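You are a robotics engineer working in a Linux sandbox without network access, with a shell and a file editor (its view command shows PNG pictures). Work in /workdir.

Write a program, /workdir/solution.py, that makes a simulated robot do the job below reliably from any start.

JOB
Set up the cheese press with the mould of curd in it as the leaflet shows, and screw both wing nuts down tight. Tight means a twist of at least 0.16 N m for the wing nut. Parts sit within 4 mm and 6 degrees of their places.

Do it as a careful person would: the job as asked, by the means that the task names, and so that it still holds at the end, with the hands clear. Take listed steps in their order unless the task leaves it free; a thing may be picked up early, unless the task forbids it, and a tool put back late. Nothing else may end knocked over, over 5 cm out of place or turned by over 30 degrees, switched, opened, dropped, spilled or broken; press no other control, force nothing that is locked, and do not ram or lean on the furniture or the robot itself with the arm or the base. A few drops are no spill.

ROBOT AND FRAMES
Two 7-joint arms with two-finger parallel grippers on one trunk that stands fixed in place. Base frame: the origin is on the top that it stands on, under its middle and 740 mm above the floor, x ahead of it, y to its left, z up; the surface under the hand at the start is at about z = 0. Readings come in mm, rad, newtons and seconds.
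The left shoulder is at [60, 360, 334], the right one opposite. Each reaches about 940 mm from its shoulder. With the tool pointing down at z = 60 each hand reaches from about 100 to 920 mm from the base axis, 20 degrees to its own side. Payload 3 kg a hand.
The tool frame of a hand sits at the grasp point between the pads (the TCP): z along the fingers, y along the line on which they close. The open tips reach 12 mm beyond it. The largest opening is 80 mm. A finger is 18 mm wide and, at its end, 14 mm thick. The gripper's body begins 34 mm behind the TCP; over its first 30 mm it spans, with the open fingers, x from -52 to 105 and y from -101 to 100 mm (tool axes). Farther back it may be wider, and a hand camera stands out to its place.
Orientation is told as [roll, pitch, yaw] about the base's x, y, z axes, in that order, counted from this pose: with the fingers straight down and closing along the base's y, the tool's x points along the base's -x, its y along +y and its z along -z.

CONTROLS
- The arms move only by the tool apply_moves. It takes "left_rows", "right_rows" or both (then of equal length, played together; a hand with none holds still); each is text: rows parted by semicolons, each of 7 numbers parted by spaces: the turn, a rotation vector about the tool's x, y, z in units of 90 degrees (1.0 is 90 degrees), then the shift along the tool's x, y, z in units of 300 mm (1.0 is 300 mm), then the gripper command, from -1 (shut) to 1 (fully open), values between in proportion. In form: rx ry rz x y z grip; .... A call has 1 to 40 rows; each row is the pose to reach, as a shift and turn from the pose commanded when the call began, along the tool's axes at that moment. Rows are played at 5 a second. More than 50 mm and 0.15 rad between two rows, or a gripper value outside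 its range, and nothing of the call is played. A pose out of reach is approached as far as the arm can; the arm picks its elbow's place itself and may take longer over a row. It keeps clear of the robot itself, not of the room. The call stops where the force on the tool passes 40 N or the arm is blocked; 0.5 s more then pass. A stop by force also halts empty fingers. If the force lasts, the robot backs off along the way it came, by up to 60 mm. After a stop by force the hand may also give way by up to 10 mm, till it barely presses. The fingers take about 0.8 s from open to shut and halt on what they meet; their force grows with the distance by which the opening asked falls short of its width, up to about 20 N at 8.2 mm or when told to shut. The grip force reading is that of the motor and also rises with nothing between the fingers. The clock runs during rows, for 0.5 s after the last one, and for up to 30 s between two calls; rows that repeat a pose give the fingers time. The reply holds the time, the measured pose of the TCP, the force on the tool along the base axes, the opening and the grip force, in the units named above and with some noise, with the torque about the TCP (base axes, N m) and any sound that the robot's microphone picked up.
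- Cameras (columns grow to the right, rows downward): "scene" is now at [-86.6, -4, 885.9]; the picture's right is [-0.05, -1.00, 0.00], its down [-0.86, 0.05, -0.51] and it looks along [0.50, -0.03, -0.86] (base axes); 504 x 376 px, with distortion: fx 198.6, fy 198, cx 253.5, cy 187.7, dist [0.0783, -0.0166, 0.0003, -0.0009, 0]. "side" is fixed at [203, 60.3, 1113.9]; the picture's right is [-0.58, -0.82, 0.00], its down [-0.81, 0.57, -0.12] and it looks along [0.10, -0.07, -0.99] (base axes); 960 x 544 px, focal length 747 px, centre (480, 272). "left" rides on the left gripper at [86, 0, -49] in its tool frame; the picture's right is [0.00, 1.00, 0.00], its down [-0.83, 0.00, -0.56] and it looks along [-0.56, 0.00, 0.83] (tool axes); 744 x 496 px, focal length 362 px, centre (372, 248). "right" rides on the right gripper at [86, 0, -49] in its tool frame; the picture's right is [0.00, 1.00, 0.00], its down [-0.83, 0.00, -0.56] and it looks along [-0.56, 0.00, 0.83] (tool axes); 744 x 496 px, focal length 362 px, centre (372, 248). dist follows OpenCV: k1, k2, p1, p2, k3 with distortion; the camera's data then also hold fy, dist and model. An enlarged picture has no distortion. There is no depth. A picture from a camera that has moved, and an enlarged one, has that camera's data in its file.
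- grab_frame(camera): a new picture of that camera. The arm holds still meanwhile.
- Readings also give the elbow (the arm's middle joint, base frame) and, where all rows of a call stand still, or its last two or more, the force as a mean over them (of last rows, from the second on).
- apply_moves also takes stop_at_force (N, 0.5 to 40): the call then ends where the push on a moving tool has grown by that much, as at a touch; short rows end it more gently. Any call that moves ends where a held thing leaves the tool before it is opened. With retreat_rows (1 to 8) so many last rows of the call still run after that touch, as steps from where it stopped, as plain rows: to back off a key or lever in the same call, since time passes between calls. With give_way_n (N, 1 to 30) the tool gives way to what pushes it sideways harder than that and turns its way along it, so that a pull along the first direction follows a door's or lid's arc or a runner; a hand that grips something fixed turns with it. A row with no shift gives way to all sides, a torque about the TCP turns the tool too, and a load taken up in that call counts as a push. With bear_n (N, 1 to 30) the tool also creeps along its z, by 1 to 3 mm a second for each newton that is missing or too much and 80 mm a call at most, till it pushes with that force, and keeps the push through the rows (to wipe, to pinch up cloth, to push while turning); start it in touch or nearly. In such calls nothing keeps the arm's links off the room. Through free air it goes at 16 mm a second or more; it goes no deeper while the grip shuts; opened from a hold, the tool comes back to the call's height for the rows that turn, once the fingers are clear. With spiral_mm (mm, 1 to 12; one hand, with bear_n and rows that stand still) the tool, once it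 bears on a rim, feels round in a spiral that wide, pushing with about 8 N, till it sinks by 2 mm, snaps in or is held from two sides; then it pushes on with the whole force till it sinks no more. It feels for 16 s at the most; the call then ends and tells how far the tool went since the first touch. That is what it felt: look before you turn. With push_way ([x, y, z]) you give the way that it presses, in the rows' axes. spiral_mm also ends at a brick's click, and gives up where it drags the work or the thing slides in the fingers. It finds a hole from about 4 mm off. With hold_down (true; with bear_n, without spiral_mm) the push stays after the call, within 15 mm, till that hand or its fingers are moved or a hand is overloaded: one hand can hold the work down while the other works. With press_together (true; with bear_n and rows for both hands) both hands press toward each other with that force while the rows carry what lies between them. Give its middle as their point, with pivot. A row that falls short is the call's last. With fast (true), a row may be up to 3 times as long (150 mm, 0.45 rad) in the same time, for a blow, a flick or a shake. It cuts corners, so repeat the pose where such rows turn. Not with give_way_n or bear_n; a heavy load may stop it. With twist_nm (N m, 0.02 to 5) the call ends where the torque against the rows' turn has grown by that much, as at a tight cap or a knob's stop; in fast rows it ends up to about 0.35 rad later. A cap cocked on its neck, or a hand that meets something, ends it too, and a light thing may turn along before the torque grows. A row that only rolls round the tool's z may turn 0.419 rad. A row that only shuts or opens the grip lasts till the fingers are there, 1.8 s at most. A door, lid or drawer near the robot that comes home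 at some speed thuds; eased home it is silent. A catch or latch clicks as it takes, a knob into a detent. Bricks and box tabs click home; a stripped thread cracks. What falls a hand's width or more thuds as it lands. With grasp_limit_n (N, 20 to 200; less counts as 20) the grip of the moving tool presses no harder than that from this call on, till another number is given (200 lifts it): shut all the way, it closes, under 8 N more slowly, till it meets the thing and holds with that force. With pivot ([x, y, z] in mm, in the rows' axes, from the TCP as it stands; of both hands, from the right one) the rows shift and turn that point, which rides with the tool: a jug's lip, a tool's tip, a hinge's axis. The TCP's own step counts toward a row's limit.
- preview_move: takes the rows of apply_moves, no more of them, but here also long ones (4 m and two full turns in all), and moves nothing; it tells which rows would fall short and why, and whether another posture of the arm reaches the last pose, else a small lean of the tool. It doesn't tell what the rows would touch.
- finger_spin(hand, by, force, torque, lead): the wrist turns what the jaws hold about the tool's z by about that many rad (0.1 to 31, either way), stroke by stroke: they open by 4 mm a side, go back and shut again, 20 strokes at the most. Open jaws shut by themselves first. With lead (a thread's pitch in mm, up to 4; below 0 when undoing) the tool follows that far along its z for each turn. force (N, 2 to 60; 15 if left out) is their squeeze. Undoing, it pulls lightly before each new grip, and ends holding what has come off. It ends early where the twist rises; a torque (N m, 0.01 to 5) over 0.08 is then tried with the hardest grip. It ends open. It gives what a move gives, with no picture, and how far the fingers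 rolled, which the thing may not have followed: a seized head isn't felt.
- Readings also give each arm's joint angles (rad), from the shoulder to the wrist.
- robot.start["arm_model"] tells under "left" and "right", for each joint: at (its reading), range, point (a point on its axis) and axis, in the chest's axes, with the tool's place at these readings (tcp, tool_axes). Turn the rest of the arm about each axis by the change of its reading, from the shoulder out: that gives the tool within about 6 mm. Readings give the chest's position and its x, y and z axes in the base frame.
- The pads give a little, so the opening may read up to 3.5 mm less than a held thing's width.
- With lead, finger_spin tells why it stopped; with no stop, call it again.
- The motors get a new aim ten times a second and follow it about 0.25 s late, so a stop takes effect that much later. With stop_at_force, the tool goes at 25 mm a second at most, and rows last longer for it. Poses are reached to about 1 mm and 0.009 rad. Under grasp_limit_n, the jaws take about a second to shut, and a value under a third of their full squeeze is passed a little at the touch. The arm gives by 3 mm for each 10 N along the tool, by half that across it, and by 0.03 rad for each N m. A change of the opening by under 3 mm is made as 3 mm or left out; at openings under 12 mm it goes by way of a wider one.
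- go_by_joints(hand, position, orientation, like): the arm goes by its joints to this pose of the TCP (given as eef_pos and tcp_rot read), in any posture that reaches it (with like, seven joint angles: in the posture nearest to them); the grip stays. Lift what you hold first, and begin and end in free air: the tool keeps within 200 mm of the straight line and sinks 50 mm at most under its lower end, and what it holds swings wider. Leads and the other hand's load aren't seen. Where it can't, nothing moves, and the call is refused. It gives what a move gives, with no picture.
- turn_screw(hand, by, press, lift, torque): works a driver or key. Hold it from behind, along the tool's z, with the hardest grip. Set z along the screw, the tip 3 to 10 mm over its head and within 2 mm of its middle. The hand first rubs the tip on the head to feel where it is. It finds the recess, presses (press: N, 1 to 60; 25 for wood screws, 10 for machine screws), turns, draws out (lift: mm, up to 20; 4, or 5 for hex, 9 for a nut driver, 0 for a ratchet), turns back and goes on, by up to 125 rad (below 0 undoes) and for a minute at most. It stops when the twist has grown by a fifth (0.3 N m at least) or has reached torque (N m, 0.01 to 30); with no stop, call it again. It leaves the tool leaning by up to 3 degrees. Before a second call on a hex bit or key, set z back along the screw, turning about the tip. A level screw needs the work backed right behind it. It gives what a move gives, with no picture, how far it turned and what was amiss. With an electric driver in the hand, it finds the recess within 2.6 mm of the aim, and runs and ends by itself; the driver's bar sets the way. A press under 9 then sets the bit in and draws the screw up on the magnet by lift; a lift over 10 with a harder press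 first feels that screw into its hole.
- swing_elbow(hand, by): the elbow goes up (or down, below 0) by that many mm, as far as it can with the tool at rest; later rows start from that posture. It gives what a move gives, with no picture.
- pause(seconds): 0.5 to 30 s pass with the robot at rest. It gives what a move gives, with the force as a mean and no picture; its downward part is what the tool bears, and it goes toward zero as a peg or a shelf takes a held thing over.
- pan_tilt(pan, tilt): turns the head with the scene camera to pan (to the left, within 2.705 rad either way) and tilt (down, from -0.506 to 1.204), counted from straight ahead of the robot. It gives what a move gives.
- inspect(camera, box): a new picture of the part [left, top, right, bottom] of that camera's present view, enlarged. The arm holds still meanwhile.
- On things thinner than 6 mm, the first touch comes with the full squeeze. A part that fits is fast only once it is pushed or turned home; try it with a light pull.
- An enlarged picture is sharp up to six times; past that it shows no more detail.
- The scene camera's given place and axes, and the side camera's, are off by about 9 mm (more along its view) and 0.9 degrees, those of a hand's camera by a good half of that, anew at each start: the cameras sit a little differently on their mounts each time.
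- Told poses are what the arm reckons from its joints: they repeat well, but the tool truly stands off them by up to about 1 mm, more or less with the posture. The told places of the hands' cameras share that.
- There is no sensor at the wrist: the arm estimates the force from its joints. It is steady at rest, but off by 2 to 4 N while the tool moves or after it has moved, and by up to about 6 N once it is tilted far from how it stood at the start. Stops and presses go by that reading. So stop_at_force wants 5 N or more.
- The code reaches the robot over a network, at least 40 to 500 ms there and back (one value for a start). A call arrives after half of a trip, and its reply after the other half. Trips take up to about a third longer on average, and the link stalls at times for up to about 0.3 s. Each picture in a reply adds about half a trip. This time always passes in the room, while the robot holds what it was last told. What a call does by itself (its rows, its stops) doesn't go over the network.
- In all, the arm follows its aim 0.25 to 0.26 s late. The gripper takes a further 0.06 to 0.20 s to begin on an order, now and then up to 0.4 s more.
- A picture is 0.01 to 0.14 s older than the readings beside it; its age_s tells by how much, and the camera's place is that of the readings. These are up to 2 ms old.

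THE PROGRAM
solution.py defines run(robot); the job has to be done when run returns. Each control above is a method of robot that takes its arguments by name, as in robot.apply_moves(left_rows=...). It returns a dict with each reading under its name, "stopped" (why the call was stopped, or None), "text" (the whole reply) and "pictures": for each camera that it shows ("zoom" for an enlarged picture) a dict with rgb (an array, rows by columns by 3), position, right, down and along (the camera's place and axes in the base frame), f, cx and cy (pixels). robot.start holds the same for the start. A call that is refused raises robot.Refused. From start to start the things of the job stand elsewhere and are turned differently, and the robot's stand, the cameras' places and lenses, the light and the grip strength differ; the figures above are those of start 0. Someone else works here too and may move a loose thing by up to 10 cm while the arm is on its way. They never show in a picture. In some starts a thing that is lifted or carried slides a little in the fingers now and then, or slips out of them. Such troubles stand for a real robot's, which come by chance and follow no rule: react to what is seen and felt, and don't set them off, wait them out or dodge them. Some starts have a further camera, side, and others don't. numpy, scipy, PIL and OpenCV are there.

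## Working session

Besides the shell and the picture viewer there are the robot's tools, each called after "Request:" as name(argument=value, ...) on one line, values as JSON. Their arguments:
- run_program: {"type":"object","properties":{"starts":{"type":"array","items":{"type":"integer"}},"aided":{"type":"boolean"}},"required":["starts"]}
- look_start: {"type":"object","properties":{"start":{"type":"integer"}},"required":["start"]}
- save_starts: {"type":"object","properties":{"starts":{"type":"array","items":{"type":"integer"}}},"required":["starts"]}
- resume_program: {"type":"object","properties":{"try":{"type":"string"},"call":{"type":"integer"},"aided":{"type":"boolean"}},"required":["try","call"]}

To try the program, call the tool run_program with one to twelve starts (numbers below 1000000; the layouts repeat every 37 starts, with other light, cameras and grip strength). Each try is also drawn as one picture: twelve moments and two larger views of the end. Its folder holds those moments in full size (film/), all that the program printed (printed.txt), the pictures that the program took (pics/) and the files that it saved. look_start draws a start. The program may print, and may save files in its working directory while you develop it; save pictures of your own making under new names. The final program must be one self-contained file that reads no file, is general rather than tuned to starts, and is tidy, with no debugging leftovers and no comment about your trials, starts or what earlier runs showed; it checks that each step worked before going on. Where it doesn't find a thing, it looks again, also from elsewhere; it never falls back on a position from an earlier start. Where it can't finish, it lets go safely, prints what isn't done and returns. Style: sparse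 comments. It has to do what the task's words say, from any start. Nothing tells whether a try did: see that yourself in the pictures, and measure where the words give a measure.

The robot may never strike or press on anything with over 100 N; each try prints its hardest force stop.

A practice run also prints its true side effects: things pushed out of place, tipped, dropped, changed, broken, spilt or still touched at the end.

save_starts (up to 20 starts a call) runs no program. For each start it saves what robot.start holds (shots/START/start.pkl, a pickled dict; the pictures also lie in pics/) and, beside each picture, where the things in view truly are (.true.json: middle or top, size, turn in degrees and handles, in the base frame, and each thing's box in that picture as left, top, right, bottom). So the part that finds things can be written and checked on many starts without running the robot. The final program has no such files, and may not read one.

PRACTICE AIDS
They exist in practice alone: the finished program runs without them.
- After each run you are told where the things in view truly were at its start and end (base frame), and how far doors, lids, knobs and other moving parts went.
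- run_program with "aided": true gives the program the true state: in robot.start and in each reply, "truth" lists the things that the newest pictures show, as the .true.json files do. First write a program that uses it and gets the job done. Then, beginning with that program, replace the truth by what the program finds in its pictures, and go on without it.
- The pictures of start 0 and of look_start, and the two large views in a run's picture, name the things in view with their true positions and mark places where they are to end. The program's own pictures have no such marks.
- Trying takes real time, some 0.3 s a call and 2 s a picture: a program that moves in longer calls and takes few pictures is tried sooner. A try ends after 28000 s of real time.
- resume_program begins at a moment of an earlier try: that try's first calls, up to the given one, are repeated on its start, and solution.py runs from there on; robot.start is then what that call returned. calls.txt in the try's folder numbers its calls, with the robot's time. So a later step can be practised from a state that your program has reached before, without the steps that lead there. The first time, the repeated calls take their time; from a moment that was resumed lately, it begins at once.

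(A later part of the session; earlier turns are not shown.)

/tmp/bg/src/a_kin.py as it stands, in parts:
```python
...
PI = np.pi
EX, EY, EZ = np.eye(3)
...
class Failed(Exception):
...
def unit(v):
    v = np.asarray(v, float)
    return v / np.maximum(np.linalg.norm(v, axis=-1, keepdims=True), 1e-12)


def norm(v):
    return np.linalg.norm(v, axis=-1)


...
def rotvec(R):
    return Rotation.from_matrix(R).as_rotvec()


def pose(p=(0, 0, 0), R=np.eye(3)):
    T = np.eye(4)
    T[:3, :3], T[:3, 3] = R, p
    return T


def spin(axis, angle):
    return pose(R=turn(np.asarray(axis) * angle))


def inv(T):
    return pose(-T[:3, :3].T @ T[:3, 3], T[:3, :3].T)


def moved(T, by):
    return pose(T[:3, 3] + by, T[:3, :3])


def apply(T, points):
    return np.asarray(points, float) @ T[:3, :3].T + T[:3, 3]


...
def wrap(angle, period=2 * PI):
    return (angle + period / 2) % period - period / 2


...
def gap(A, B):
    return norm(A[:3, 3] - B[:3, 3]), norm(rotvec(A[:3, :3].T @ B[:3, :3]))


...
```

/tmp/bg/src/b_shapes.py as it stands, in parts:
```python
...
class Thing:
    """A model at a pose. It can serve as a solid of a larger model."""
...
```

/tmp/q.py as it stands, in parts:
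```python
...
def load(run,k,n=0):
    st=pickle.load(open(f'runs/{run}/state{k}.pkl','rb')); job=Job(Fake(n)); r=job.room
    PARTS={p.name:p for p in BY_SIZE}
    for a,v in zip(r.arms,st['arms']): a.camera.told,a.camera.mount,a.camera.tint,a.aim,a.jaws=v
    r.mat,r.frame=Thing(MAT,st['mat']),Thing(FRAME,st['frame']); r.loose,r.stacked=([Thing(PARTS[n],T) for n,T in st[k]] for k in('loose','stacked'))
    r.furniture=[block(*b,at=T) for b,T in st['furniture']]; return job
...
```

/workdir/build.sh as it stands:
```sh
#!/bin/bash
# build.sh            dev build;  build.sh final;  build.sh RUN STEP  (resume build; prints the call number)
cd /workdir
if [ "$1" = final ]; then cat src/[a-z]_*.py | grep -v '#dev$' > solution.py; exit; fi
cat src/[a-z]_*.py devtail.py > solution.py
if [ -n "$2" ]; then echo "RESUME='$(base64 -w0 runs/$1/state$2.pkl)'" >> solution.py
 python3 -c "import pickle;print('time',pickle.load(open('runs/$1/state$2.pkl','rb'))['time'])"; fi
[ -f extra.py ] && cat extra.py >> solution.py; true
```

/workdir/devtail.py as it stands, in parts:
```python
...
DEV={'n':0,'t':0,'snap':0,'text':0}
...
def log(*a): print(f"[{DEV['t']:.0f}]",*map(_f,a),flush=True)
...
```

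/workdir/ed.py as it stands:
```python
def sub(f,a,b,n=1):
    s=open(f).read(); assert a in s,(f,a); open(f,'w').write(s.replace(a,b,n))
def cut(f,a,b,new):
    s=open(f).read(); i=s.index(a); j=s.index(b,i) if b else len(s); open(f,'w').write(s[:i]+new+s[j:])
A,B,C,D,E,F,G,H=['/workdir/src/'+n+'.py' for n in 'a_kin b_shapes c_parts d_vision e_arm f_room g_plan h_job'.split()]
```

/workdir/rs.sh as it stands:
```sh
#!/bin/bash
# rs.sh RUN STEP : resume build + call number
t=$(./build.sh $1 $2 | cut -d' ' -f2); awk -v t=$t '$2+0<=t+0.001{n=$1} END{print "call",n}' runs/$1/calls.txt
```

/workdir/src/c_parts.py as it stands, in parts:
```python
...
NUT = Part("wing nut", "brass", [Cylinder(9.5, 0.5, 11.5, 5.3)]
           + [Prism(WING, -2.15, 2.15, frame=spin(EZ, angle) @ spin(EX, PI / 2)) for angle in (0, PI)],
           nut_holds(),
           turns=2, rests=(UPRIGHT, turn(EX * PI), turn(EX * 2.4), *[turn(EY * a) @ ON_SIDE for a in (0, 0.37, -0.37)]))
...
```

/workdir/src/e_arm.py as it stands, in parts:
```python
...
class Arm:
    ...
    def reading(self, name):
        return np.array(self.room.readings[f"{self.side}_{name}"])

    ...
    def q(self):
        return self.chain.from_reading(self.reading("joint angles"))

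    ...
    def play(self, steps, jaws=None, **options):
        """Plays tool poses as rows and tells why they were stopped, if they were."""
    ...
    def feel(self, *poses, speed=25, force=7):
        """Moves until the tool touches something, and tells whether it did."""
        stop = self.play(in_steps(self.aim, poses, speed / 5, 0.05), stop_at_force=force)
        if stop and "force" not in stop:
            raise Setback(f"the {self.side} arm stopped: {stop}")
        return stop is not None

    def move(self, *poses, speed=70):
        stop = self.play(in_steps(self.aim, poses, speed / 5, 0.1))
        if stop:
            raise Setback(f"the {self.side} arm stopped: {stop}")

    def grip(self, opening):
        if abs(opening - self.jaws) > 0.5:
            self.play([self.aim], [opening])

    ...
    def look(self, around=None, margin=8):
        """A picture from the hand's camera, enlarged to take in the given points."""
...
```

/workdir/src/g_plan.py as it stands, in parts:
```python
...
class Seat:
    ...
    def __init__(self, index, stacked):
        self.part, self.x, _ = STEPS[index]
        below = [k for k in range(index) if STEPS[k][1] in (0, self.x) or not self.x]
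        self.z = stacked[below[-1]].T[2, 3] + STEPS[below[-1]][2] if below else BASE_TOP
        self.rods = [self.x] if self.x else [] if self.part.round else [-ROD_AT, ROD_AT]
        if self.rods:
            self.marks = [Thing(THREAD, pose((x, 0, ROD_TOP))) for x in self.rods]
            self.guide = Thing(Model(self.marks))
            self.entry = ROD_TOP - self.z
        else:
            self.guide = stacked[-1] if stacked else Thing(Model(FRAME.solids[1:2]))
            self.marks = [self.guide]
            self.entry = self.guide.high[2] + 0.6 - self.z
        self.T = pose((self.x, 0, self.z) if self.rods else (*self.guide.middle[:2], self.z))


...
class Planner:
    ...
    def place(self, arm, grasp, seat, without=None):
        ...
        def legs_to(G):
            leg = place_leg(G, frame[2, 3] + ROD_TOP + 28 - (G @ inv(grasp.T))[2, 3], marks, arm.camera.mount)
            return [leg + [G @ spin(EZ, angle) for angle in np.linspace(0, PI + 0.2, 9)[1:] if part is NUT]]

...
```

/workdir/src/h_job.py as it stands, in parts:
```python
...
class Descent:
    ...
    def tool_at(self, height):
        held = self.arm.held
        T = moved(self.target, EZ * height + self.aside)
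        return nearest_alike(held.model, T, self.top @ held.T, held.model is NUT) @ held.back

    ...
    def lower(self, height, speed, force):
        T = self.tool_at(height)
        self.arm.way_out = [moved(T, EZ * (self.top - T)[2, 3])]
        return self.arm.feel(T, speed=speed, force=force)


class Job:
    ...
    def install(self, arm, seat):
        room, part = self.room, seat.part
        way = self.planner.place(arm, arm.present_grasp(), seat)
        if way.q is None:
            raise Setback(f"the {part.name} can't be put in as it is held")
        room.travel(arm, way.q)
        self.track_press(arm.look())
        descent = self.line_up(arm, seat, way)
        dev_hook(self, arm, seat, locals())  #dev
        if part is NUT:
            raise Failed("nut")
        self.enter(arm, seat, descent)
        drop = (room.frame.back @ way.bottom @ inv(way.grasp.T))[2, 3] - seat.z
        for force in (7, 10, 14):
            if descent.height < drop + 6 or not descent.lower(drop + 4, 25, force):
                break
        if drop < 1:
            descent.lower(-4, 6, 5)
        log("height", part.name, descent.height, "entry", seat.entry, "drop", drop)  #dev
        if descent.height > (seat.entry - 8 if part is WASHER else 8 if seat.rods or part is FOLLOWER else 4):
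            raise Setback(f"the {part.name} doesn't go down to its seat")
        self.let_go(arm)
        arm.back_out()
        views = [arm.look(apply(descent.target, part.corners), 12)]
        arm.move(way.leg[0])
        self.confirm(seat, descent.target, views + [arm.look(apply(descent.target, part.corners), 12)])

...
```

```bash
cd /workdir; python3 -c "
import pickle,numpy as np
np.set_printoptions(suppress=True,precision=2)
s=pickle.load(open('runs/028_start0/state13.pkl','rb'))
print(s['frame'][:3])
for n,T in s['stacked']: print(n,T[:3,3])
for a in s['arms']: print((np.linalg.inv(a[0])@a[1])[:3])
"; ls runs | tr '\n' ' '; for r in runs/02[0-4]_start0; do echo $r; grep -E "STEP|hold|guide|seated|pick" $r/printed.txt | cut -c1-120 | head -44; done 2>/dev/null | tail -70
```

```text
[[  0.    -1.     0.   318.77]
 [  1.     0.    -0.    39.67]
 [  0.     0.     1.    11.63]]
whey dish [ 0.66  0.77 30.5 ]
drain plate [ 0.71  0.89 36.  ]
mould [ 1.8   0.78 44.  ]
follower [ 2.46  1.5  99.68]
pusher [  2.94   1.72 109.68]
wooden bar [  0.     0.   164.68]
washer [ 95.     0.   182.68]
washer [-95.     0.   182.68]
spring [ 95.     0.   189.68]
spring [-95.     0.   189.68]
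metal bar [  0.     0.   221.68]
washer [ 95.     0.   229.68]
washer [-95.     0.   229.68]
[[ 1.   -0.    0.01 -1.11]
 [ 0.    1.   -0.    0.39]
 [-0.01  0.    1.    8.83]]
[[ 1.    0.    0.    2.47]
 [-0.    1.    0.   -3.69]
 [-0.   -0.    1.   -7.81]]
003_start25 004_start25 005_start25 006_start0 007_start0 008_start0 009_start0 010_start0 011_start0 012_start0 012_start35 013_start37 013_start38 013_start39 013_start41 013_start43 013_start47 013_start49 013_start50 013_start57 013_start63 013_start69 013_start71 014_start39 014_start43 014_start47 014_start63 015_start0 016_start0 017_start0 018_start0 019_start0 020_start0 021_start0 022_start0 023_start0 023_start43 024_start0 025_start0 026_start0 027_start0 028_start0 029_start0 030_start0 031_start0 [441]   s35 hold 0.39/268 0.39 0.42 [ 0.05  0.01 -0.06 -0.13  0.08 -0.  ] [ 1.01  0.05 -0.35 -0.63 -4.01 -0.06]
[441]   s36 guide 0.39/279 [-0.09  0.48  0.12 -0.   -0.    0.  ]
[448]   s37 seated 0.42/317 0.36 [  -0.17   -0.71   -3.65   -0.16    0.17 -179.94]
[448] === STEP 9 spring
[462] pick spring left [334.14 448.41  33.  ] tilt 0.00
[470]   s41 hold 0.49/227 0.49 0.48 [ 0.51  0.21  0.26 -0.13 -0.27 -0.04] [ 2.36  0.24 -0.35 -0.88 -3.09  0.15]
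[479]   s43 hold 0.47/227 0.47 0.43 [ 0.01 -0.02  0.08 -0.08  0.04 -0.03] [-1.22 -0.15 -1.44  0.16  0.28  0.12]
[479]   s44 guide 0.53/186 [-0.2   0.1   0.23  0.   -0.   -0.  ]
[481]   s45 hold 0.53/214 0.45 0.53 [0.12 0.1  0.08 0.06 0.13 0.01] [ 1.81  0.14 -0.49 -0.32 -2.94  0.04]
[481]   s46 guide 0.57/272 [-0.17  0.08  1.56 -0.    0.    0.  ]
[487]   s47 seated 0.13/353 0.01 [ 2.27 -4.14 -0.37 -0.01 -0.17 90.02]
[487] === STEP 10 metal bar
[495] pick metal bar left [ 379.88 -127.14   26.68] tilt 1.39
    self.pick(thing, way)
  File "solution.py", line 1602, in pick
runs/021_start0
[335] === STEP 6 washer
[359] pick washer right [ 419.22 -319.61   23.36] tilt 0.00
[366]   s4 hold 0.81/70 0.81 0.82 [-0.1   1.29 -0.29  0.   -0.29  0.  ] [ 0.03  1.3  -0.38 -0.03 -0.37 -0.01]
[373]   s6 hold 0.77/71 0.77 0.77 [-0.02 -0.01  0.03 -0.12 -0.03 -0.07] [-0.07 -0.01  0.07 -0.35 -0.1  -0.2 ]
[373]   s7 guide 0.60/402 [-0.58 -0.68 -0.87  0.   -0.   -0.  ]
[375]   s8 hold 0.76/70 0.76 0.76 [ 0.   -0.   -0.01 -0.08 -0.02 -0.04] [ 0.02 -0.   -0.02 -0.25 -0.   -0.14]
[420]   s9 hold 0.77/67 0.77 0.81 [ 0.71 -0.02  0.08 -0.51 -0.42 -0.3 ] [ 0.7  -0.01  0.09 -1.65 -0.8  -0.95]
runs/022_start0
runs/023_start0
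runs/024_start0
[37] === STEP 0 whey dish
[72] pick whey dish left [305.83 325.16  23.72] tilt 0.00
[79]   s4 hold 0.66/68 0.35 0.66 [-2.04 -0.44 -0.31  0.58 -0.38  0.52] [-3.03  0.97 -1.81  0.09  0.51  0.08]
[88]   s6 hold 0.62/67 0.62 0.59 [-0.08  0.01  0.02 -0.17 -0.14 -0.15] [-0.03  0.04 -0.07 -0.24 -0.15 -0.21]
[88]   s7 guide 0.58/356 [-0.12  0.08  0.91 -0.   -0.    0.  ]
[93]   s8 hold 0.69/67 0.69 0.69 [-0.05  0.07  0.04 -0.14  0.1  -0.13] [-0.19  0.05  0.29 -0.15  0.3  -0.13]
[106]   s9 seated 0.70/336 0.68 [-0.66  0.59 -0.76 -0.03 -0.08  0.  ]
[106] === STEP 1 drain plate
[115] pick drain plate left [463.09 325.52  23.86] tilt 0.00
[127]   s13 hold 0.58/167 0.58 0.58 [-0.25  0.64 -0.03  0.1  -0.42 -0.  ] [-0.25  0.65 -0.04  0.11 -0.44 -0.  ]
[136]   s15 hold 0.53/167 0.53 0.53 [-0.01 -0.03  0.02 -0.02 -0.05 -0.  ] [-0.01 -0.03  0.02 -0.02 -0.06 -0.  ]
[136]   s16 guide 0.67/779 [ 0.31 -0.12  1.05  0.    0.   -0.  ]
[141]   s17 hold 0.55/167 0.55 0.55 [ 0.   -0.01  0.    0.07  0.    0.  ] [ 0.   -0.01  0.    0.08  0.    0.  ]
[156]   s18 seated 0.73/575 0.63 [-0.45  0.18 -0.27 -0.03 -0.08  0.  ]
[156] === STEP 2 mould
[171] pick mould right [ 471.46 -225.08   54.51] tilt 0.00
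[182]   s22 hold 0.45/129 0.45 0.47 [ 0.08  0.48  0.4  -0.05 -0.28 -0.  ] [ 0.03  0.5   0.52 -0.04 -0.26  0.  ]
[189]   s24 hold 0.43/128 0.43 0.43 [ 0.13  0.13 -0.02 -0.07  0.02 -0.  ] [ 0.15  0.13 -0.04 -0.08  0.02 -0.  ]
[189]   s25 guide 0.62/1348 [-0.06  0.02  0.24 -0.   -0.    0.  ]
[194]   s26 hold 0.43/129 0.43 0.43 [-0.12 -0.13  0.09  0.1  -0.01  0.  ] [-0.13 -0.13  0.11  0.1  -0.01  0.  ]
[208]   s27 seated 0.61/343 0.56 [ 0.12  1.09  0.62 -0.03 -0.08  0.  ]
[208] === STEP 3 follower
[229] pick follower left [ 285.24 -221.02   26.72] tilt 0.00
[236]   s31 hold 0.54/151 0.54 0.54 [-0.7   0.62 -0.43 -0.12 -0.19 -0.  ] [-0.75  0.59 -0.49 -0.21 -0.39  0.  ]
[244]   s33 hold 0.57/151 0.57 0.58 [ 0.02 -0.05 -0.11 -0.04 -0.17  0.  ] [ 0.03 -0.05 -0.11 -0.04 -0.17  0.  ]
[244]   s34 guide 0.50/855 [-0.11  0.28  1.37 -0.   -0.    0.  ]
[248]   s35 hold 0.57/151 0.57 0.57 [ 0.    0.01  0.01  0.02 -0.03  0.  ] [ 0.    0.01  0.01  0.03 -0.03  0.  ]
[262]   s36 seated 0.60/304 0.58 [-0.62  0.39 -0.69 -0.03 -0.08  0.  ]
[262] === STEP 4 pusher
[275] pick pusher right [ 441.99 -374.06   38.89] tilt 0.00
[282]   s40 hold 0.72/73 0.72 0.73 [ 0.06  0.47 -0.42 -0.01 -0.24 -0.  ] [ 0.18  0.48 -0.54  0.01 -0.33  0.  ]
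[290]   s42 hold 0.74/73 0.74 0.74 [-0.03  0.02 -0.07  0.09 -0.09  0.  ] [-0.02  0.02 -0.09  0.1  -0.1   0.  ]
[290]   s43 guide 0.39/932 [ 0.29 -0.01 -1.16 -0.   -0.    0.  ]
[294]   s44 hold 0.67/72 0.67 0.67 [ 0.17  0.05 -0.09 -0.03  0.01 -0.  ] [ 0.2   0.05 -0.11 -0.03 -0.   -0.  ]
[306]   s45 seated 0.75/134 0.69 [-0.55  0.51  0.05 -0.03 -0.08 -0.  ]
[306] === STEP 5 wooden bar
[323] pick wooden bar left [380.42 208.91  30.8 ] tilt 0.00
[331]   s51 hold 0.86/44 0.86 0.86 [-0.1   0.63 -0.06  0.06  0.26  0.2 ] [-0.12  0.63 -0.04  0.2   0.29  0.27]
[342]   s53 hold 0.84/44 0.84 0.84 [ 0.04 -0.14  0.15 -0.11 -0.12 -0.03] [-0.   -0.14  0.24 -0.22 -0.06 -0.08]
[342]   s54 guide 0.55/292 [-0.2  -0.37  0.78  0.    0.    0.05]
[345]   s55 hold 0.85/44 0.85 0.85 [-0.02  0.04 -0.03 -0.05  0.05 -0.06] [-0.01  0.05 -0.05 -0.1   0.03 -0.09]
[350]   s56 hold 0.78/44 0.78 0.78 [ 0.03  0.   -0.06  0.05 -0.04  0.02] [ 0.08  0.   -0.17  0.24 -0.13  0.11]
[362]   s57 seated 0.82/175 0.75 [-0.5   0.16 -1.   -0.04 -0.08  0.04]
[362] === STEP 6 washer
```

```bash
cd /workdir; python3 - <<'EOF'
from ed import *
sub(G,"""        self.T = pose((self.x, 0, self.z) if self.rods else (*self.guide.middle[:2], self.z))
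""","""        off = self.guide.middle[:2]
        self.T = pose((self.x, 0, self.z) if self.rods else (*off - unit(off) * min(norm(off), 0.7), self.z))
""")
sub(H,"""        if part is NUT:
            raise Failed("nut")
""","""        if part is NUT:
            return self.start_nut(arm, seat, descent)
""")
EOF
cat > extra.py <<'EOF'

def show(arm,tag,reply=None):
    r=arm.room
    log(tag,'p',apply(r.frame.back,arm.T[:3,3]),'q7',arm.q[6],'F',arm.reading('wrist_force'),'Mz',arm.reading('wrist_torque')[2],'open',arm.opening)
def about(T,a,dz=0): return moved(T@spin(EZ,a),-EZ*dz)
def start_nut(job,arm,seat,d):
    arm.move(d.tool_at(seat.entry+4),speed=30)
    T0=d.tool_at(seat.entry)
    t=d.lower(seat.entry-10,6,5); show(arm,'touch'); z0=arm.T[2,3]
    T0=pose((*T0[:2,3],z0),T0[:3,:3])
    s=arm.play([about(T0,a) for a in np.linspace(0,PI+.3,14)[1:]]+[about(T0,PI+.3)]*2,bear_n=4); show(arm,f'stroke {s}')
    arm.aim=arm.T; arm.held=None; a=PI; z=1
    def at(a,z): return about(T0,a,z)
    arm.move(at(a,z))
    for k in range(8):
        arm.grip(64)
        arm.play([at(b,z) for b in np.linspace(a,a-PI,9)[1:]]); a-=PI
        arm.grip(0)
        t0=DEV['t']; s=arm.play([at(a+b,z+b*.75/PI) for b in np.linspace(0,PI,10)[1:]],twist_nm=.45)
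        da=wrap(rotvec((inv(at(a,z))@arm.T)[:3,:3])[2]-PI/2)+PI/2
        show(arm,f'{k} {DEV["t"]-t0:.1f}s da {da:.2f} {s}')
        if s: a+=da; z+=da*.75/PI; break
        a+=PI; z+=.75
    if seat.x<0:
      for k in range(70):
        if a>PI-.01:
            arm.grip(64); arm.play([at(b,z) for b in np.linspace(a,a-PI,9)[1:]]); a-=PI; arm.grip(0); show(arm,'regrip')
        a+=PI/8; z+=.75/8
        s=arm.play([at(a-PI/16,z)]+[at(a,z)]*2); show(arm,f'+{k} {z:.2f} {s}')
        if abs(arm.reading('wrist_torque')[2])>.7: break
    arm.grip(64)
    arm.move(moved(arm.aim,EZ*40)); arm.look()
    job.room.stacked.append(Thing(NUT,moved(seat.T,EZ*2)))
Job.start_nut=start_nut
EOF
./rs.sh 028_start0 10
```

```text
call 404
```

Request:
resume_program(try="028_start0", call=404)

```text
start 0: the program crashed; ended at 776 s after 178 calls; force stops 0; side effects: none; picture: runs/032_start0/film.png
truly, at the start (base frame, mm): cheese press frame middle [318.0, 40.0, 135.0], turned -90.0 degrees; whey dish middle [305.0, 325.0, 24.0], turned -90.0 degrees; drain plate middle [462.0, 325.0, 23.0], turned -90.0 degrees; mould of curd middle [472.0, -225.0, 55.0], turned -90.0 degrees; round follower middle [285.0, -220.0, 26.0], turned -90.0 degrees; pusher block middle [442.0, -374.0, 40.0], turned 29.0 degrees; wooden press bar middle [380.0, 208.0, 31.0], turned 0.0 degrees; metal top bar middle [380.0, -128.0, 26.0], turned 0.0 degrees; thick washer middle [260.0, -320.0, 24.0], turned -90.0 degrees; thick washer middle [366.0, -320.0, 24.0], turned -90.0 degrees; pressure spring middle [194.0, 180.0, 16.0], turned -24.0 degrees; thick washer middle [313.0, -320.0, 24.0], turned -90.0 degrees; thick washer middle [419.0, -320.0, 24.0], turned -90.0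 degrees; pressure spring middle [336.0, 449.0, 28.0], turned -32.0 degrees; wing nut middle [420.0, 427.0, 24.0], turned -90.0 degrees; wing nut middle [490.0, 427.0, 24.0], turned -90.0 degrees
truly, at the end (base frame, mm): cheese press frame middle [320.0, 43.0, 135.0], turned -91.0 degrees; whey dish middle [320.0, 44.0, 55.0], turned -104.0 degrees; drain plate middle [320.0, 44.0, 59.0], turned -91.0 degrees; mould of curd middle [320.0, 45.0, 98.0], turned -121.0 degrees; round follower middle [319.0, 46.0, 125.0], turned -17.0 degrees; pusher block middle [319.0, 47.0, 148.0], turned -179.0 degrees; wooden press bar middle [320.0, 43.0, 185.0], turned -91.0 degrees; metal top bar middle [320.0, 44.0, 237.0], turned 89.0 degrees; thick washer middle [318.0, -51.0, 244.0], turned -17.0 degrees; thick washer middle [318.0, -51.0, 197.0], turned -113.0 degrees; pressure spring middle [322.0, 139.0, 217.0], turned -18.0 degrees; thick washer middle [322.0, 139.0, 244.0], turned -165.0 degrees; thick washer middle [323.0, 139.0, 197.0], turned -114.0 degrees; pressure spring middle [318.0, -51.0, 217.0], turned 156.0 degrees; wing nut middle [420.0, 427.0, 24.0], turned -90.0 degrees; wing nut middle [323.0, 138.0, 266.0], turned -146.0 degrees
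57 [ 0.11  0.62 -0.36  0.39 -0.18 -0.  ]
[735]   s39 press 0.52/528 [ 0.19 -0.14 -0.01 -0.   -0.   -0.19]
[738]   s40 hold 0.61/87 0.61 [ 0.18 -0.01 -0.1  -0.08 -0.2   0.02]
[738]   s41 guide 0.56/266 [ 0.07  0.44  0.79 -0.    0.    0.  ]
[741]   s42 hold 0.58/87 0.58 [ 0.06  0.01 -0.04 -0.01 -0.09 -0.03]
[744]   stop apply_moves the force on the tool changed by as much as was as [ 2.5 -0.4  1.5]
[744] touch p [ 94.73   0.2  265.21] q7 0.26 F [ 2.5 -0.4  1.5] Mz 0.04 open 49.50
[747] stroke None p [ 95.63   0.6  263.91] q7 3.33 F [-3.7  3.6  5.5] Mz 0.01 open 49.50
[756] 0 2.3s da 3.14 None p [ 96.23  -0.7  262.51] q7 3.06 F [1.4 9.7 2.8] Mz -0.03 open 49.50
[765] 1 2.3s da 3.13 None p [ 96.73  -0.5  262.21] q7 3.05 F [ 3.1 12.3  4.7] Mz -0.11 open 49.50
[773] 2 2.7s da 3.14 None p [ 97.03  -2.3  262.91] q7 3.06 F [ 5.7 13.   6.6] Mz -0.16 open 49.20
Traceback (most recent call last):
  File "solution.py", line 1171, in call
    reply = getattr(self.robot, control)(**arguments)
Refused: row 1 steps farther than a row can; nothing moved

During handling of the above exception, another exception occurred:

Traceback (most recent call last):
  File "solution.py", line 1931, in run
    dev_job(robot).run()  #dev
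    ~~~~~~~~~~~~~~~~~~^^
  File "solution.py", line 1927, in run
    self.do_step(index)
    ~~~~~~~~~~~~^^^^^^^
  File "solution.py", line 1913, in do_step
    return self.install(way.arm, seat)
           ~~~~~~~~~~~~^^^^^^^^^^^^^^^
  File "solution.py", line 1877, in install
    return self.start_nut(arm, seat, descent)
           ~~~~~~~~~~~~~~^^^^^^^^^^^^^^^^^^^^
  File "solution.py", line 1994, in start_nut
    arm.play([at(b,z) for b in np.linspace(a,a-PI,9)[1:]]); a-=PI
    ~~~~~~~~^^^^^^^^^^^^^^^^^^^^^^^^^^^^^^^^^^^^^^^^^^^^^^
  File "solution.py", line 1193, in play
    stop = self.call("apply_moves", **{f"{self.side}_rows": ";".join(rows)}, **options)
  File "solution.py", line 1173, in call
    raise Setback(f"{control} was refused: {refusal}")
<run_path>.Setback: apply_moves was refused: row 1 steps farther than a row can; nothing moved
```

```bash
cd /workdir; python3 - <<'EOF'
from ed import *
sub(G,"np.linspace(0, PI + 0.2, 9)[1:]","np.linspace(0, 4.5, 13)[1:]")
EOF
cat > extra.py <<'EOF'

def show(arm,tag,reply=None):
    r=arm.room
    log(tag,'p',apply(r.frame.back,arm.T[:3,3]),'err',arm.T[:3,3]-arm.aim[:3,3],f'{gap(arm.T,arm.aim)[1]:.3f}','q7',arm.q[6],'F',arm.reading('wrist_force'),'Mz',arm.reading('wrist_torque')[2],'open',arm.opening,arm.reading('grip_force'))
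def about(T,a,dz=0): return moved(T@spin(EZ,a),-EZ*dz)
def start_nut(job,arm,seat,d):
    arm.move(d.tool_at(seat.entry+4),speed=30)
    T0=d.tool_at(seat.entry)
    t=d.lower(seat.entry-10,6,5); show(arm,'touch'); z0=arm.T[2,3]
    T0=pose((*T0[:2,3],z0),T0[:3,:3])
    def at(a,z): return about(T0,a,z)
    def angle(near): return wrap(rotvec((inv(T0)@arm.T)[:3,:3])[2]-near)+near
    s=arm.play([about(T0,a) for a in np.linspace(0,4.3,16)[1:]]+[about(T0,4.3)]*2,bear_n=4); show(arm,f'stroke {s} {angle(4.3):.2f}')
    arm.play([arm.aim]); show(arm,'still')
    arm.aim=arm.T
    arm.play([arm.aim]); show(arm,'still')
    t=arm.feel(moved(arm.aim,EZ*4),speed=5,force=9); show(arm,f'pull {t}')
    wing=angle(4.3); arm.held=None; z=1
    arm.grip(64); show(arm,'open')
    arm.move(at(wing,z)); a=wing
    for k in range(9 if seat.x>0 else 16):
        a0=wing-1.14-PI
        arm.play([at(a,z)]+[at(b,z) for b in np.linspace(a,a0,13)[1:]]+[at(a0,z)],[64]*13+[27]); show(arm,'back')
        t0=DEV['t']; s=arm.play([at(b,z) for b in np.linspace(a0,a0+PI+.4,11)[1:]],twist_nm=.4)
        a=angle(a0+PI); wing=a+.74
        show(arm,f'{k} {DEV["t"]-t0:.1f}s a {a-a0:.2f} {s and s[:60]}')
        if s: break
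        a=a0+PI+.4; wing=a+.74
        z+=.75; arm.move(at(a,z))
    if s:
      arm.move(at(a,z))
      for k in range(24):
        a+=.1
        if a>4.5: break
        s=arm.play([at(a,z)]*2); show(arm,f'+{k} {angle(a)-a:.3f} {s}')
        if abs(arm.reading('wrist_torque')[2])>.8: break
    arm.grip(64)
    arm.move(moved(arm.aim,EZ*40)); arm.look()
    job.room.stacked.append(Thing(NUT,moved(seat.T,EZ*2)))
Job.start_nut=start_nut
EOF
./rs.sh 032_start0 13
```

```text
call 536
```

Request:
resume_program(try="032_start0", call=536)

```text
start 0: the program ran to its end; ended at 966 s after 171 calls; force stops 0; side effects: none; picture: runs/033_start0/film.png
truly, at the start (base frame, mm): cheese press frame middle [318.0, 40.0, 135.0], turned -90.0 degrees; whey dish middle [305.0, 325.0, 24.0], turned -90.0 degrees; drain plate middle [462.0, 325.0, 23.0], turned -90.0 degrees; mould of curd middle [472.0, -225.0, 55.0], turned -90.0 degrees; round follower middle [285.0, -220.0, 26.0], turned -90.0 degrees; pusher block middle [442.0, -374.0, 40.0], turned 29.0 degrees; wooden press bar middle [380.0, 208.0, 31.0], turned 0.0 degrees; metal top bar middle [380.0, -128.0, 26.0], turned 0.0 degrees; thick washer middle [260.0, -320.0, 24.0], turned -90.0 degrees; thick washer middle [366.0, -320.0, 24.0], turned -90.0 degrees; pressure spring middle [194.0, 180.0, 16.0], turned -24.0 degrees; thick washer middle [313.0, -320.0, 24.0], turned -90.0 degrees; thick washer middle [419.0, -320.0, 24.0], turned -90.0 degrees; pressure spring middle [336.0, 449.0, 28.0], turned -32.0 degrees; wing nut middle [420.0, 427.0, 24.0], turned -90.0 degrees; wing nut middle [490.0, 427.0, 24.0], turned -90.0 degrees
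truly, at the end (base frame, mm): cheese press frame middle [318.0, 40.0, 135.0], turned -90.0 degrees; whey dish middle [318.0, 41.0, 55.0], turned -102.0 degrees; drain plate middle [317.0, 41.0, 59.0], turned -90.0 degrees; mould of curd middle [318.0, 42.0, 98.0], turned -120.0 degrees; round follower middle [317.0, 43.0, 125.0], turned -16.0 degrees; pusher block middle [317.0, 43.0, 148.0], turned -178.0 degrees; wooden press bar middle [318.0, 39.0, 185.0], turned -90.0 degrees; metal top bar middle [319.0, 41.0, 237.0], turned 90.0 degrees; thick washer middle [318.0, -55.0, 244.0], turned -17.0 degrees; thick washer middle [318.0, -54.0, 197.0], turned -112.0 degrees; pressure spring middle [319.0, 135.0, 217.0], turned -17.0 degrees; thick washer middle [318.0, 136.0, 244.0], turned -164.0 degrees; thick washer middle [318.0, 136.0, 197.0], turned -114.0 degrees; pressure spring middle [319.0, -54.0, 217.0], turned 157.0 degrees; wing nut middle [318.0, 135.0, 262.0], turned 120.0 degrees; wing nut middle [318.0, -55.0, 263.0], turned -2.0 degrees
5.96  -0.12 261.12] err [-0.47 -0.32 -0.05] 0.006 q7 1.15 F [0.6 0.1 0. ] Mz -0.03 open 27.40 0.8
[946] +5 0.002 None p [-96.06  -0.32 261.02] err [-0.27 -0.42 -0.15] 0.007 q7 1.24 F [-0.1 -0.6  0.1] Mz 0.07 open 27.40 0.4
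[947] +6 0.001 None p [-95.66  -0.62 261.12] err [ 0.03 -0.02 -0.05] 0.002 q7 1.35 F [ 1.  -0.7  0. ] Mz 0.14 open 27.10 0.4
[948] +7 0.004 None p [-95.96  -0.52 261.12] err [-0.07 -0.32 -0.05] 0.004 q7 1.45 F [-1.3  0.3 -0.4] Mz 0.08 open 27.40 1.5
[949] +8 0.003 None p [-95.96  -0.02 261.12] err [-0.57 -0.32 -0.05] 0.004 q7 1.55 F [ 0.1  0.6 -0.3] Mz -0.06 open 27.40 1.1
[950] +9 0.005 None p [-95.96  -0.42 261.02] err [-0.17 -0.32 -0.15] 0.007 q7 1.65 F [-1.  -0.2  0.5] Mz 0.08 open 27.40 0.1
[951] +10 -0.001 None p [-95.76  -0.12 261.12] err [-0.47 -0.12 -0.05] 0.006 q7 1.75 F [-0.4  0.1 -0.3] Mz -0.07 open 27.40 0.4
[952] +11 0.000 None p [-95.86  -0.92 261.02] err [ 0.33 -0.22 -0.15] 0.004 q7 1.85 F [ 0.8 -0.4  0.6] Mz -0.05 open 27.40 0.6
[953] +12 0.000 None p [-95.86  -0.42 261.02] err [-0.17 -0.22 -0.15] 0.002 q7 1.95 F [0.5 1.7 0.4] Mz -0.02 open 27.40 0.4
[954] +13 0.005 None p [-95.86  -0.72 261.02] err [ 0.13 -0.22 -0.15] 0.005 q7 2.05 F [ 0.  -1.2  0. ] Mz -0.16 open 27.10 0.3
[955] +14 0.004 None p [-95.76  -0.32 261.02] err [-0.27 -0.12 -0.15] 0.005 q7 2.15 F [-0.1 -0.2  1.3] Mz -0.20 open 27.40 0.4
[956] +15 0.003 None p [-95.76  -0.32 261.02] err [-0.27 -0.12 -0.15] 0.006 q7 2.24 F [ 1.9 -0.9 -0.6] Mz -0.19 open 27.40 1.2
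[957] +16 0.001 None p [-95.76  -0.32 260.92] err [-0.27 -0.12 -0.25] 0.004 q7 2.34 F [ 2.8  1.4 -0.6] Mz -0.16 open 27.40 0.7
[958] +17 0.003 None p [-95.66  -0.42 260.92] err [-0.17 -0.02 -0.25] 0.006 q7 2.44 F [ 1.6 -1.1 -0.3] Mz -0.06 open 27.40 0.6
[959] +18 -0.001 None p [-95.66  -0.52 260.92] err [-0.07 -0.02 -0.25] 0.004 q7 2.54 F [ 2.7 -0.4  0.8] Mz -0.15 open 27.40 0.5
[960] +19 -0.001 None p [-95.76  -0.52 260.82] err [-0.07 -0.12 -0.35] 0.004 q7 2.64 F [ 1.4 -0.3  0. ] Mz -0.10 open 27.40 0.6
[961] +20 0.006 None p [-95.76  -0.52 260.82] err [-0.07 -0.12 -0.35] 0.007 q7 2.75 F [ 2.3 -0.7 -0.8] Mz -0.07 open 27.40 1.3
[962] +21 -0.003 None p [-95.86  -0.52 260.82] err [-0.07 -0.22 -0.35] 0.004 q7 2.84 F [ 1.4 -0.7 -0.4] Mz -0.16 open 27.40 0.4
[963] +22 0.003 None p [-95.96  -0.42 261.42] err [-0.17 -0.32  0.25] 0.004 q7 2.94 F [1.2 0.  0.4] Mz -0.10 open 27.10 0.2
[964] +23 0.003 None p [-95.96  -0.52 261.42] err [-0.07 -0.32  0.25] 0.005 q7 3.04 F [ 0.4 -1.3  0.5] Mz -0.08 open 27.40 0.5
```

```bash
cd /workdir; grep -v " back p" runs/033_start0/printed.txt | sed -n '11,200p' | sed -E 's/stopped in row ([0-9]+) \(left hand\)/row\1/; s/ +/ /g' | cut -c1-170 | awk 'NR<32 || (NR>44 && NR<78)'; grep " back p" runs/033_start0/printed.txt | sed -E 's/ +/ /g' | head -8
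```

```text
[743] s6 press 0.53/235 [-0.24 0.7 -0. -0. -0. 0.04]
[746] s7 hold 0.53/87 0.53 [-0.01 0.01 0.04 -0.34 -0.31 0.22]
[746] s8 guide 0.53/268 [-0.08 -0.04 0.75 -0. -0. 0. ]
[749] s9 hold 0.53/87 0.53 [ 0. -0.01 -0. -0.08 -0.15 0.09]
[752] stop apply_moves the force on the tool changed by as much as was as [ 0.8 -1.3 1.5]
[752] touch p [ 94.99 -0.61 264.91] err [0. 0. 0.] 0.000 q7 -1.41 F [ 0.8 -1.3 1.5] Mz 0.06 open 49.50 20.2
[756] drift left [ 0.25 -0.93 -0.92 -2.72 -0.77 1.92 -1.41] -> [-0.57 -0.59 -0.14 -2.78 -0.11 2.2 2.37] got [-0.65 -0.58 -0.07 -2.79 -0.06 2.21 2.32]
[756] stroke None 4.30 p [ 94.49 -0.01 263.51] err [-0.44 -0.24 -1.4 ] 0.007 q7 2.32 F [ 3.5 -0.6 1.2] Mz -0.06 open 49.50 20.3
[757] still p [ 94.49 -0.01 263.51] err [-0.44 -0.24 -1.4 ] 0.006 q7 2.32 F [ 3.4 -0.4 1.4] Mz -0.05 open 49.50 19.5
[758] still p [ 94.49 -0.01 263.51] err [0. 0. 0.] 0.000 q7 2.32 F [ 3.3 -0.2 1.2] Mz -0.05 open 49.50 20.3
[759] stop apply_moves the force on the tool changed by as much as was as [3.1 0.1 0.6]
[759] pull True p [ 94.49 -0.01 263.51] err [0. 0. 0.] 0.000 q7 2.32 F [3.1 0.1 0.6] Mz -0.06 open 49.50 19.7
[760] open p [ 94.49 -0.01 263.51] err [0. 0. 0.] 0.000 q7 2.32 F [3.3 0.2 1.1] Mz -0.01 open 63.40 0.1
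[769] 0 3.3s a 3.55 None p [ 95.09 -0.42 264.11] err [-0.04 0.36 0.2 ] 0.010 q7 1.67 F [1.6 0. 0.7] Mz -0.04 open 27.70 0.5
[777] 1 3.4s a 3.55 None p [ 94.29 -0.41 263.31] err [-0.04 -0.44 0.15] 0.005 q7 1.67 F [-0.5 0.2 -0.4] Mz 0.14 open 27.10 0.9
[787] 2 3.8s a 3.55 None p [ 94.49 -0.62 262.51] err [ 0.16 -0.24 0.1 ] 0.005 q7 1.66 F [1.5 0.4 0.9] Mz -0.05 open 27.10 0.7
[794] 3 2.6s a 3.55 None p [ 94.49 -0.32 262.01] err [-0.14 -0.24 0.35] 0.004 q7 1.66 F [ 1.4 -1.3 0.8] Mz 0.02 open 27.10 0.5
[802] 4 2.6s a 3.55 None p [ 94.28 -0.42 261.01] err [-0.04 -0.44 0.1 ] 0.009 q7 1.67 F [2.7 0.3 0.8] Mz -0.02 open 27.10 1.0
[810] 5 2.6s a 3.55 None p [ 94.48 -0.52 260.21] err [ 0.06 -0.24 0.05] 0.005 q7 1.67 F [1.2 1.8 1. ] Mz 0.16 open 27.10 0.6
[819] 6 3.4s a 3.55 None p [ 94.58 -0.42 259.61] err [-0.04 -0.14 0.2 ] 0.004 q7 1.66 F [ 2.5 -1.6 -0.1] Mz 0.03 open 27.40 0.9
[826] stop apply_moves the torque grew by the amount asked; the commanded [ 1.1 -0.1 0.4] [ 0.02 -0.75 -0.74 -2.77 -0.58 2.09 -0.77]
[826] 7 1.2s a 0.78 row4: the torque grew by the amount p [ 94.48 -0.52 258.41] err [0. 0. 0.] 0.000 q7 -0.77 F [ 1.1 -0.1 0.4] Mz -0.10 open 27.10 0.1
[827] +0 0.003 None p [ 94.38 -0.62 258.61] err [ 0.16 -0.34 -0.05] 0.004 q7 -0.68 F [ 1.4 -0.3 1.2] Mz -0.14 open 27.10 0.1
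[828] +1 0.004 None p [ 94.58 -0.82 258.61] err [ 0.36 -0.14 -0.05] 0.004 q7 -0.60 F [ 2. -0.2 -1.8] Mz -0.22 open 27.10 0.0
[829] +2 0.003 None p [ 94.38 -0.52 258.61] err [ 0.06 -0.34 -0.05] 0.003 q7 -0.51 F [ 2. -0.7 0.3] Mz -0.15 open 27.40 0.5
[830] +3 0.003 None p [ 94.48 -0.52 258.61] err [ 0.06 -0.24 -0.05] 0.004 q7 -0.43 F [ 1.4 -0.8 0.3] Mz -0.11 open 27.40 0.1
[831] +4 0.002 None p [ 94.38 -0.52 258.61] err [ 0.06 -0.34 -0.05] 0.004 q7 -0.34 F [1.1 0.1 1.1] Mz -0.07 open 27.40 0.2
[832] +5 -0.000 None p [ 94.38 -0.52 258.61] err [ 0.06 -0.34 -0.05] 0.005 q7 -0.26 F [1.8 1.1 0.5] Mz -0.13 open 27.40 0.7
[833] +6 0.003 None p [ 94.48 -0.52 258.71] err [ 0.06 -0.24 0.05] 0.007 q7 -0.17 F [ 2.2 -0.2 0.1] Mz -0.06 open 27.40 0.3
[834] +7 0.004 None p [ 94.38 -0.52 258.71] err [ 0.06 -0.34 0.05] 0.009 q7 -0.08 F [ 2. -0.1 0.3] Mz -0.03 open 27.40 0.6
[835] +8 0.002 None p [ 94.38 -0.42 258.61] err [-0.04 -0.34 -0.05] 0.003 q7 0.01 F [2.2 1.4 0.6] Mz 0.00 open 27.40 0.6
[848] +22 0.001 None p [ 94.58 -0.42 258.41] err [-0.04 -0.14 -0.25] 0.005 q7 1.25 F [ 0.2 -0.8 1.3] Mz -0.01 open 27.40 1.1
[849] +23 0.003 None p [ 94.58 -0.42 258.41] err [-0.04 -0.14 -0.25] 0.006 q7 1.33 F [ 0.2 -2.2 1.2] Mz 0.06 open 27.40 0.1
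[852] === STEP 14 wing nut
[856] posture left [-0.1 0.12 0.24 -2.62 -0.1 2.76 0.24] got [-0.02 0.12 0.17 -2.62 -0.08 2.75 0.22]
[856] s10 locate 0.64/95 0.61
[857] drift left [-0.02 0.12 0.17 -2.62 -0.08 2.75 0.22] -> [ 0.04 0.14 0.2 -2.6 -0.1 2.75 0.34] got [-0.04 0.14 0.28 -2.59 -0.13 2.74 0.36]
[857] s11 locate 0.61/101 0.57
[859] s12 locate 0.66/101 0.62
[863] s13 locate 0.65/93 0.61
[865] pick wing nut left [491.06 427.63 24.58] tilt 0.00 pitch 0.00
[868] opening 49.50 49.50
[871] s14 hold 0.57/87 0.57 [-0.19 0.61 -0.47 0.55 -0.19 -0.05]
[875] s15 press 0.55/678 [ 0.2 0.14 -0. -0. -0. -0.28]
[878] s16 hold 0.56/87 0.56 [ 0.12 0.03 -0.07 0.06 -0.17 0.03]
[878] s17 guide 0.60/270 [ 0.17 0.02 0.71 -0. -0. 0. ]
[881] s18 hold 0.54/87 0.54 [ 0.02 0.01 -0.03 0.22 0.07 -0.2 ]
[884] stop apply_moves the force on the tool changed by as much as was as [ 1. -0.8 0.7]
[884] touch p [-95.56 -0.42 265.92] err [0. 0. 0.] 0.000 q7 -1.22 F [ 1. -0.8 0.7] Mz -0.07 open 49.50 19.8
[888] stroke None 4.31 p [-95.46 0.58 263.92] err [-1.17 0.18 -2. ] 0.008 q7 3.06 F [-2.5 -0.1 3.8] Mz -0.10 open 49.50 19.4
[889] still p [-95.46 0.48 263.92] err [-1.07 0.18 -2. ] 0.008 q7 3.06 F [-2.7 -0.8 3.5] Mz -0.13 open 49.50 20.5
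[889] still p [-95.46 0.48 263.92] err [0. 0. 0.] 0.000 q7 3.06 F [-2.7 -0.8 3.7] Mz -0.14 open 49.50 20.4
[891] pull False p [-95.46 0.48 264.02] err [ 0. 0. -3.9] 0.001 q7 3.06 F [-1.1 -3.5 -5. ] Mz -0.13 open 49.50 19.8
[892] open p [-95.46 0.48 263.92] err [ 0. 0. -4.] 0.002 q7 3.06 F [ 1.3 -1.2 0.6] Mz -0.11 open 63.40 0.2
[900] 0 2.5s a 3.54 None p [-95.05 -1.52 264.22] err [ 0.93 0.58 -0.7 ] 0.005 q7 2.33 F [-0.4 0.3 -0.2] Mz 0.07 open 27.70 0.2
[908] 1 2.9s a 3.54 None p [-95.45 -2.22 263.12] err [ 1.63 0.18 -1.05] 0.007 q7 2.33 F [ 0.1 -0.9 1.4] Mz -0.15 open 26.70 0.9
[916] 2 2.5s a 3.54 None p [-95.26 -1.92 262.32] err [ 1.33 0.38 -1.1 ] 0.006 q7 2.33 F [2.6 0.8 0.2] Mz -0.09 open 27.10 0.9
[925] 3 3.0s a 3.54 None p [-95.86 -1.62 261.22] err [ 1.03 -0.22 -1.45] 0.004 q7 2.33 F [ 1.4 2.2 -0.3] Mz -0.05 open 27.10 0.0
[933] 4 2.5s a 3.54 None p [-95.26 -1.62 260.82] err [ 1.03 0.38 -1.1 ] 0.007 q7 2.33 F [-0.3 -0.6 -0.1] Mz -0.06 open 27.10 0.7
[940] stop apply_moves the torque grew by the amount asked; the commanded [ 1.5 -0.6 0.8] [-0.56 -0.1 -0.45 -2.33 -0.07 2.23 0.66]
[940] 5 1.9s a 1.86 row6: the torque grew by the amount p [-95.96 -1.32 260.02] err [0. 0. 0.] 0.000 q7 0.66 F [ 1.5 -0.6 0.8] Mz -0.01 open 27.10 0.0
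[942] +0 -0.001 None p [-96.06 -0.32 261.22] err [-0.27 -0.42 0.05] 0.003 q7 0.75 F [ 3. -1. -0.2] Mz -0.08 open 27.10 0.1
[943] +1 -0.000 None p [-96.06 -0.22 261.22] err [-0.37 -0.42 0.05] 0.001 q7 0.85 F [ 1.8 -0.7 0.7] Mz -0.06 open 27.40 0.1
[944] +2 -0.000 None p [-96.16 -0.22 261.22] err [-0.37 -0.52 0.05] 0.001 q7 0.95 F [ 1.4 -0.3 0.5] Mz -0.06 open 27.40 0.5
[765] back p [ 94.49 -0.81 263.81] err [ 0.36 -0.24 -0.1 ] 0.006 q7 -1.44 F [ 1.7 -0.6 0.4] Mz -0.15 open 27.40 0.2
[774] back p [ 94.68 -0.92 263.71] err [ 0.46 -0.04 0.55] 0.005 q7 -1.44 F [ 0.8 -0.7 1.2] Mz -0.22 open 26.70 0.2
[783] back p [ 94.58 -1.02 262.51] err [ 0.56 -0.14 0.1 ] 0.005 q7 -1.44 F [ 0.9 0.1 -1.7] Mz -0.13 open 26.70 0.1
[792] back p [ 94.38 -0.62 261.41] err [ 0.16 -0.34 -0.25] 0.007 q7 -1.44 F [ 2. -0.3 -1.2] Mz 0.00 open 26.70 0.0
[800] back p [ 94.48 -0.72 260.41] err [ 0.26 -0.24 -0.5 ] 0.004 q7 -1.44 F [0.6 1.2 0.9] Mz -0.14 open 27.10 0.1
[808] back p [ 94.68 -1.12 260.01] err [ 0.66 -0.04 -0.15] 0.002 q7 -1.45 F [1.7 0.9 0.9] Mz 0.06 open 27.10 0.1
[816] back p [ 94.38 -1.02 259.01] err [ 0.56 -0.34 -0.4 ] 0.005 q7 -1.45 F [1.7 0. 0. ] Mz -0.18 open 27.10 0.1
[824] back p [ 94.28 -0.62 258.21] err [ 0.16 -0.44 -0.45] 0.005 q7 -1.45 F [0.5 0.8 2.1] Mz -0.23 open 27.10 0.1
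```

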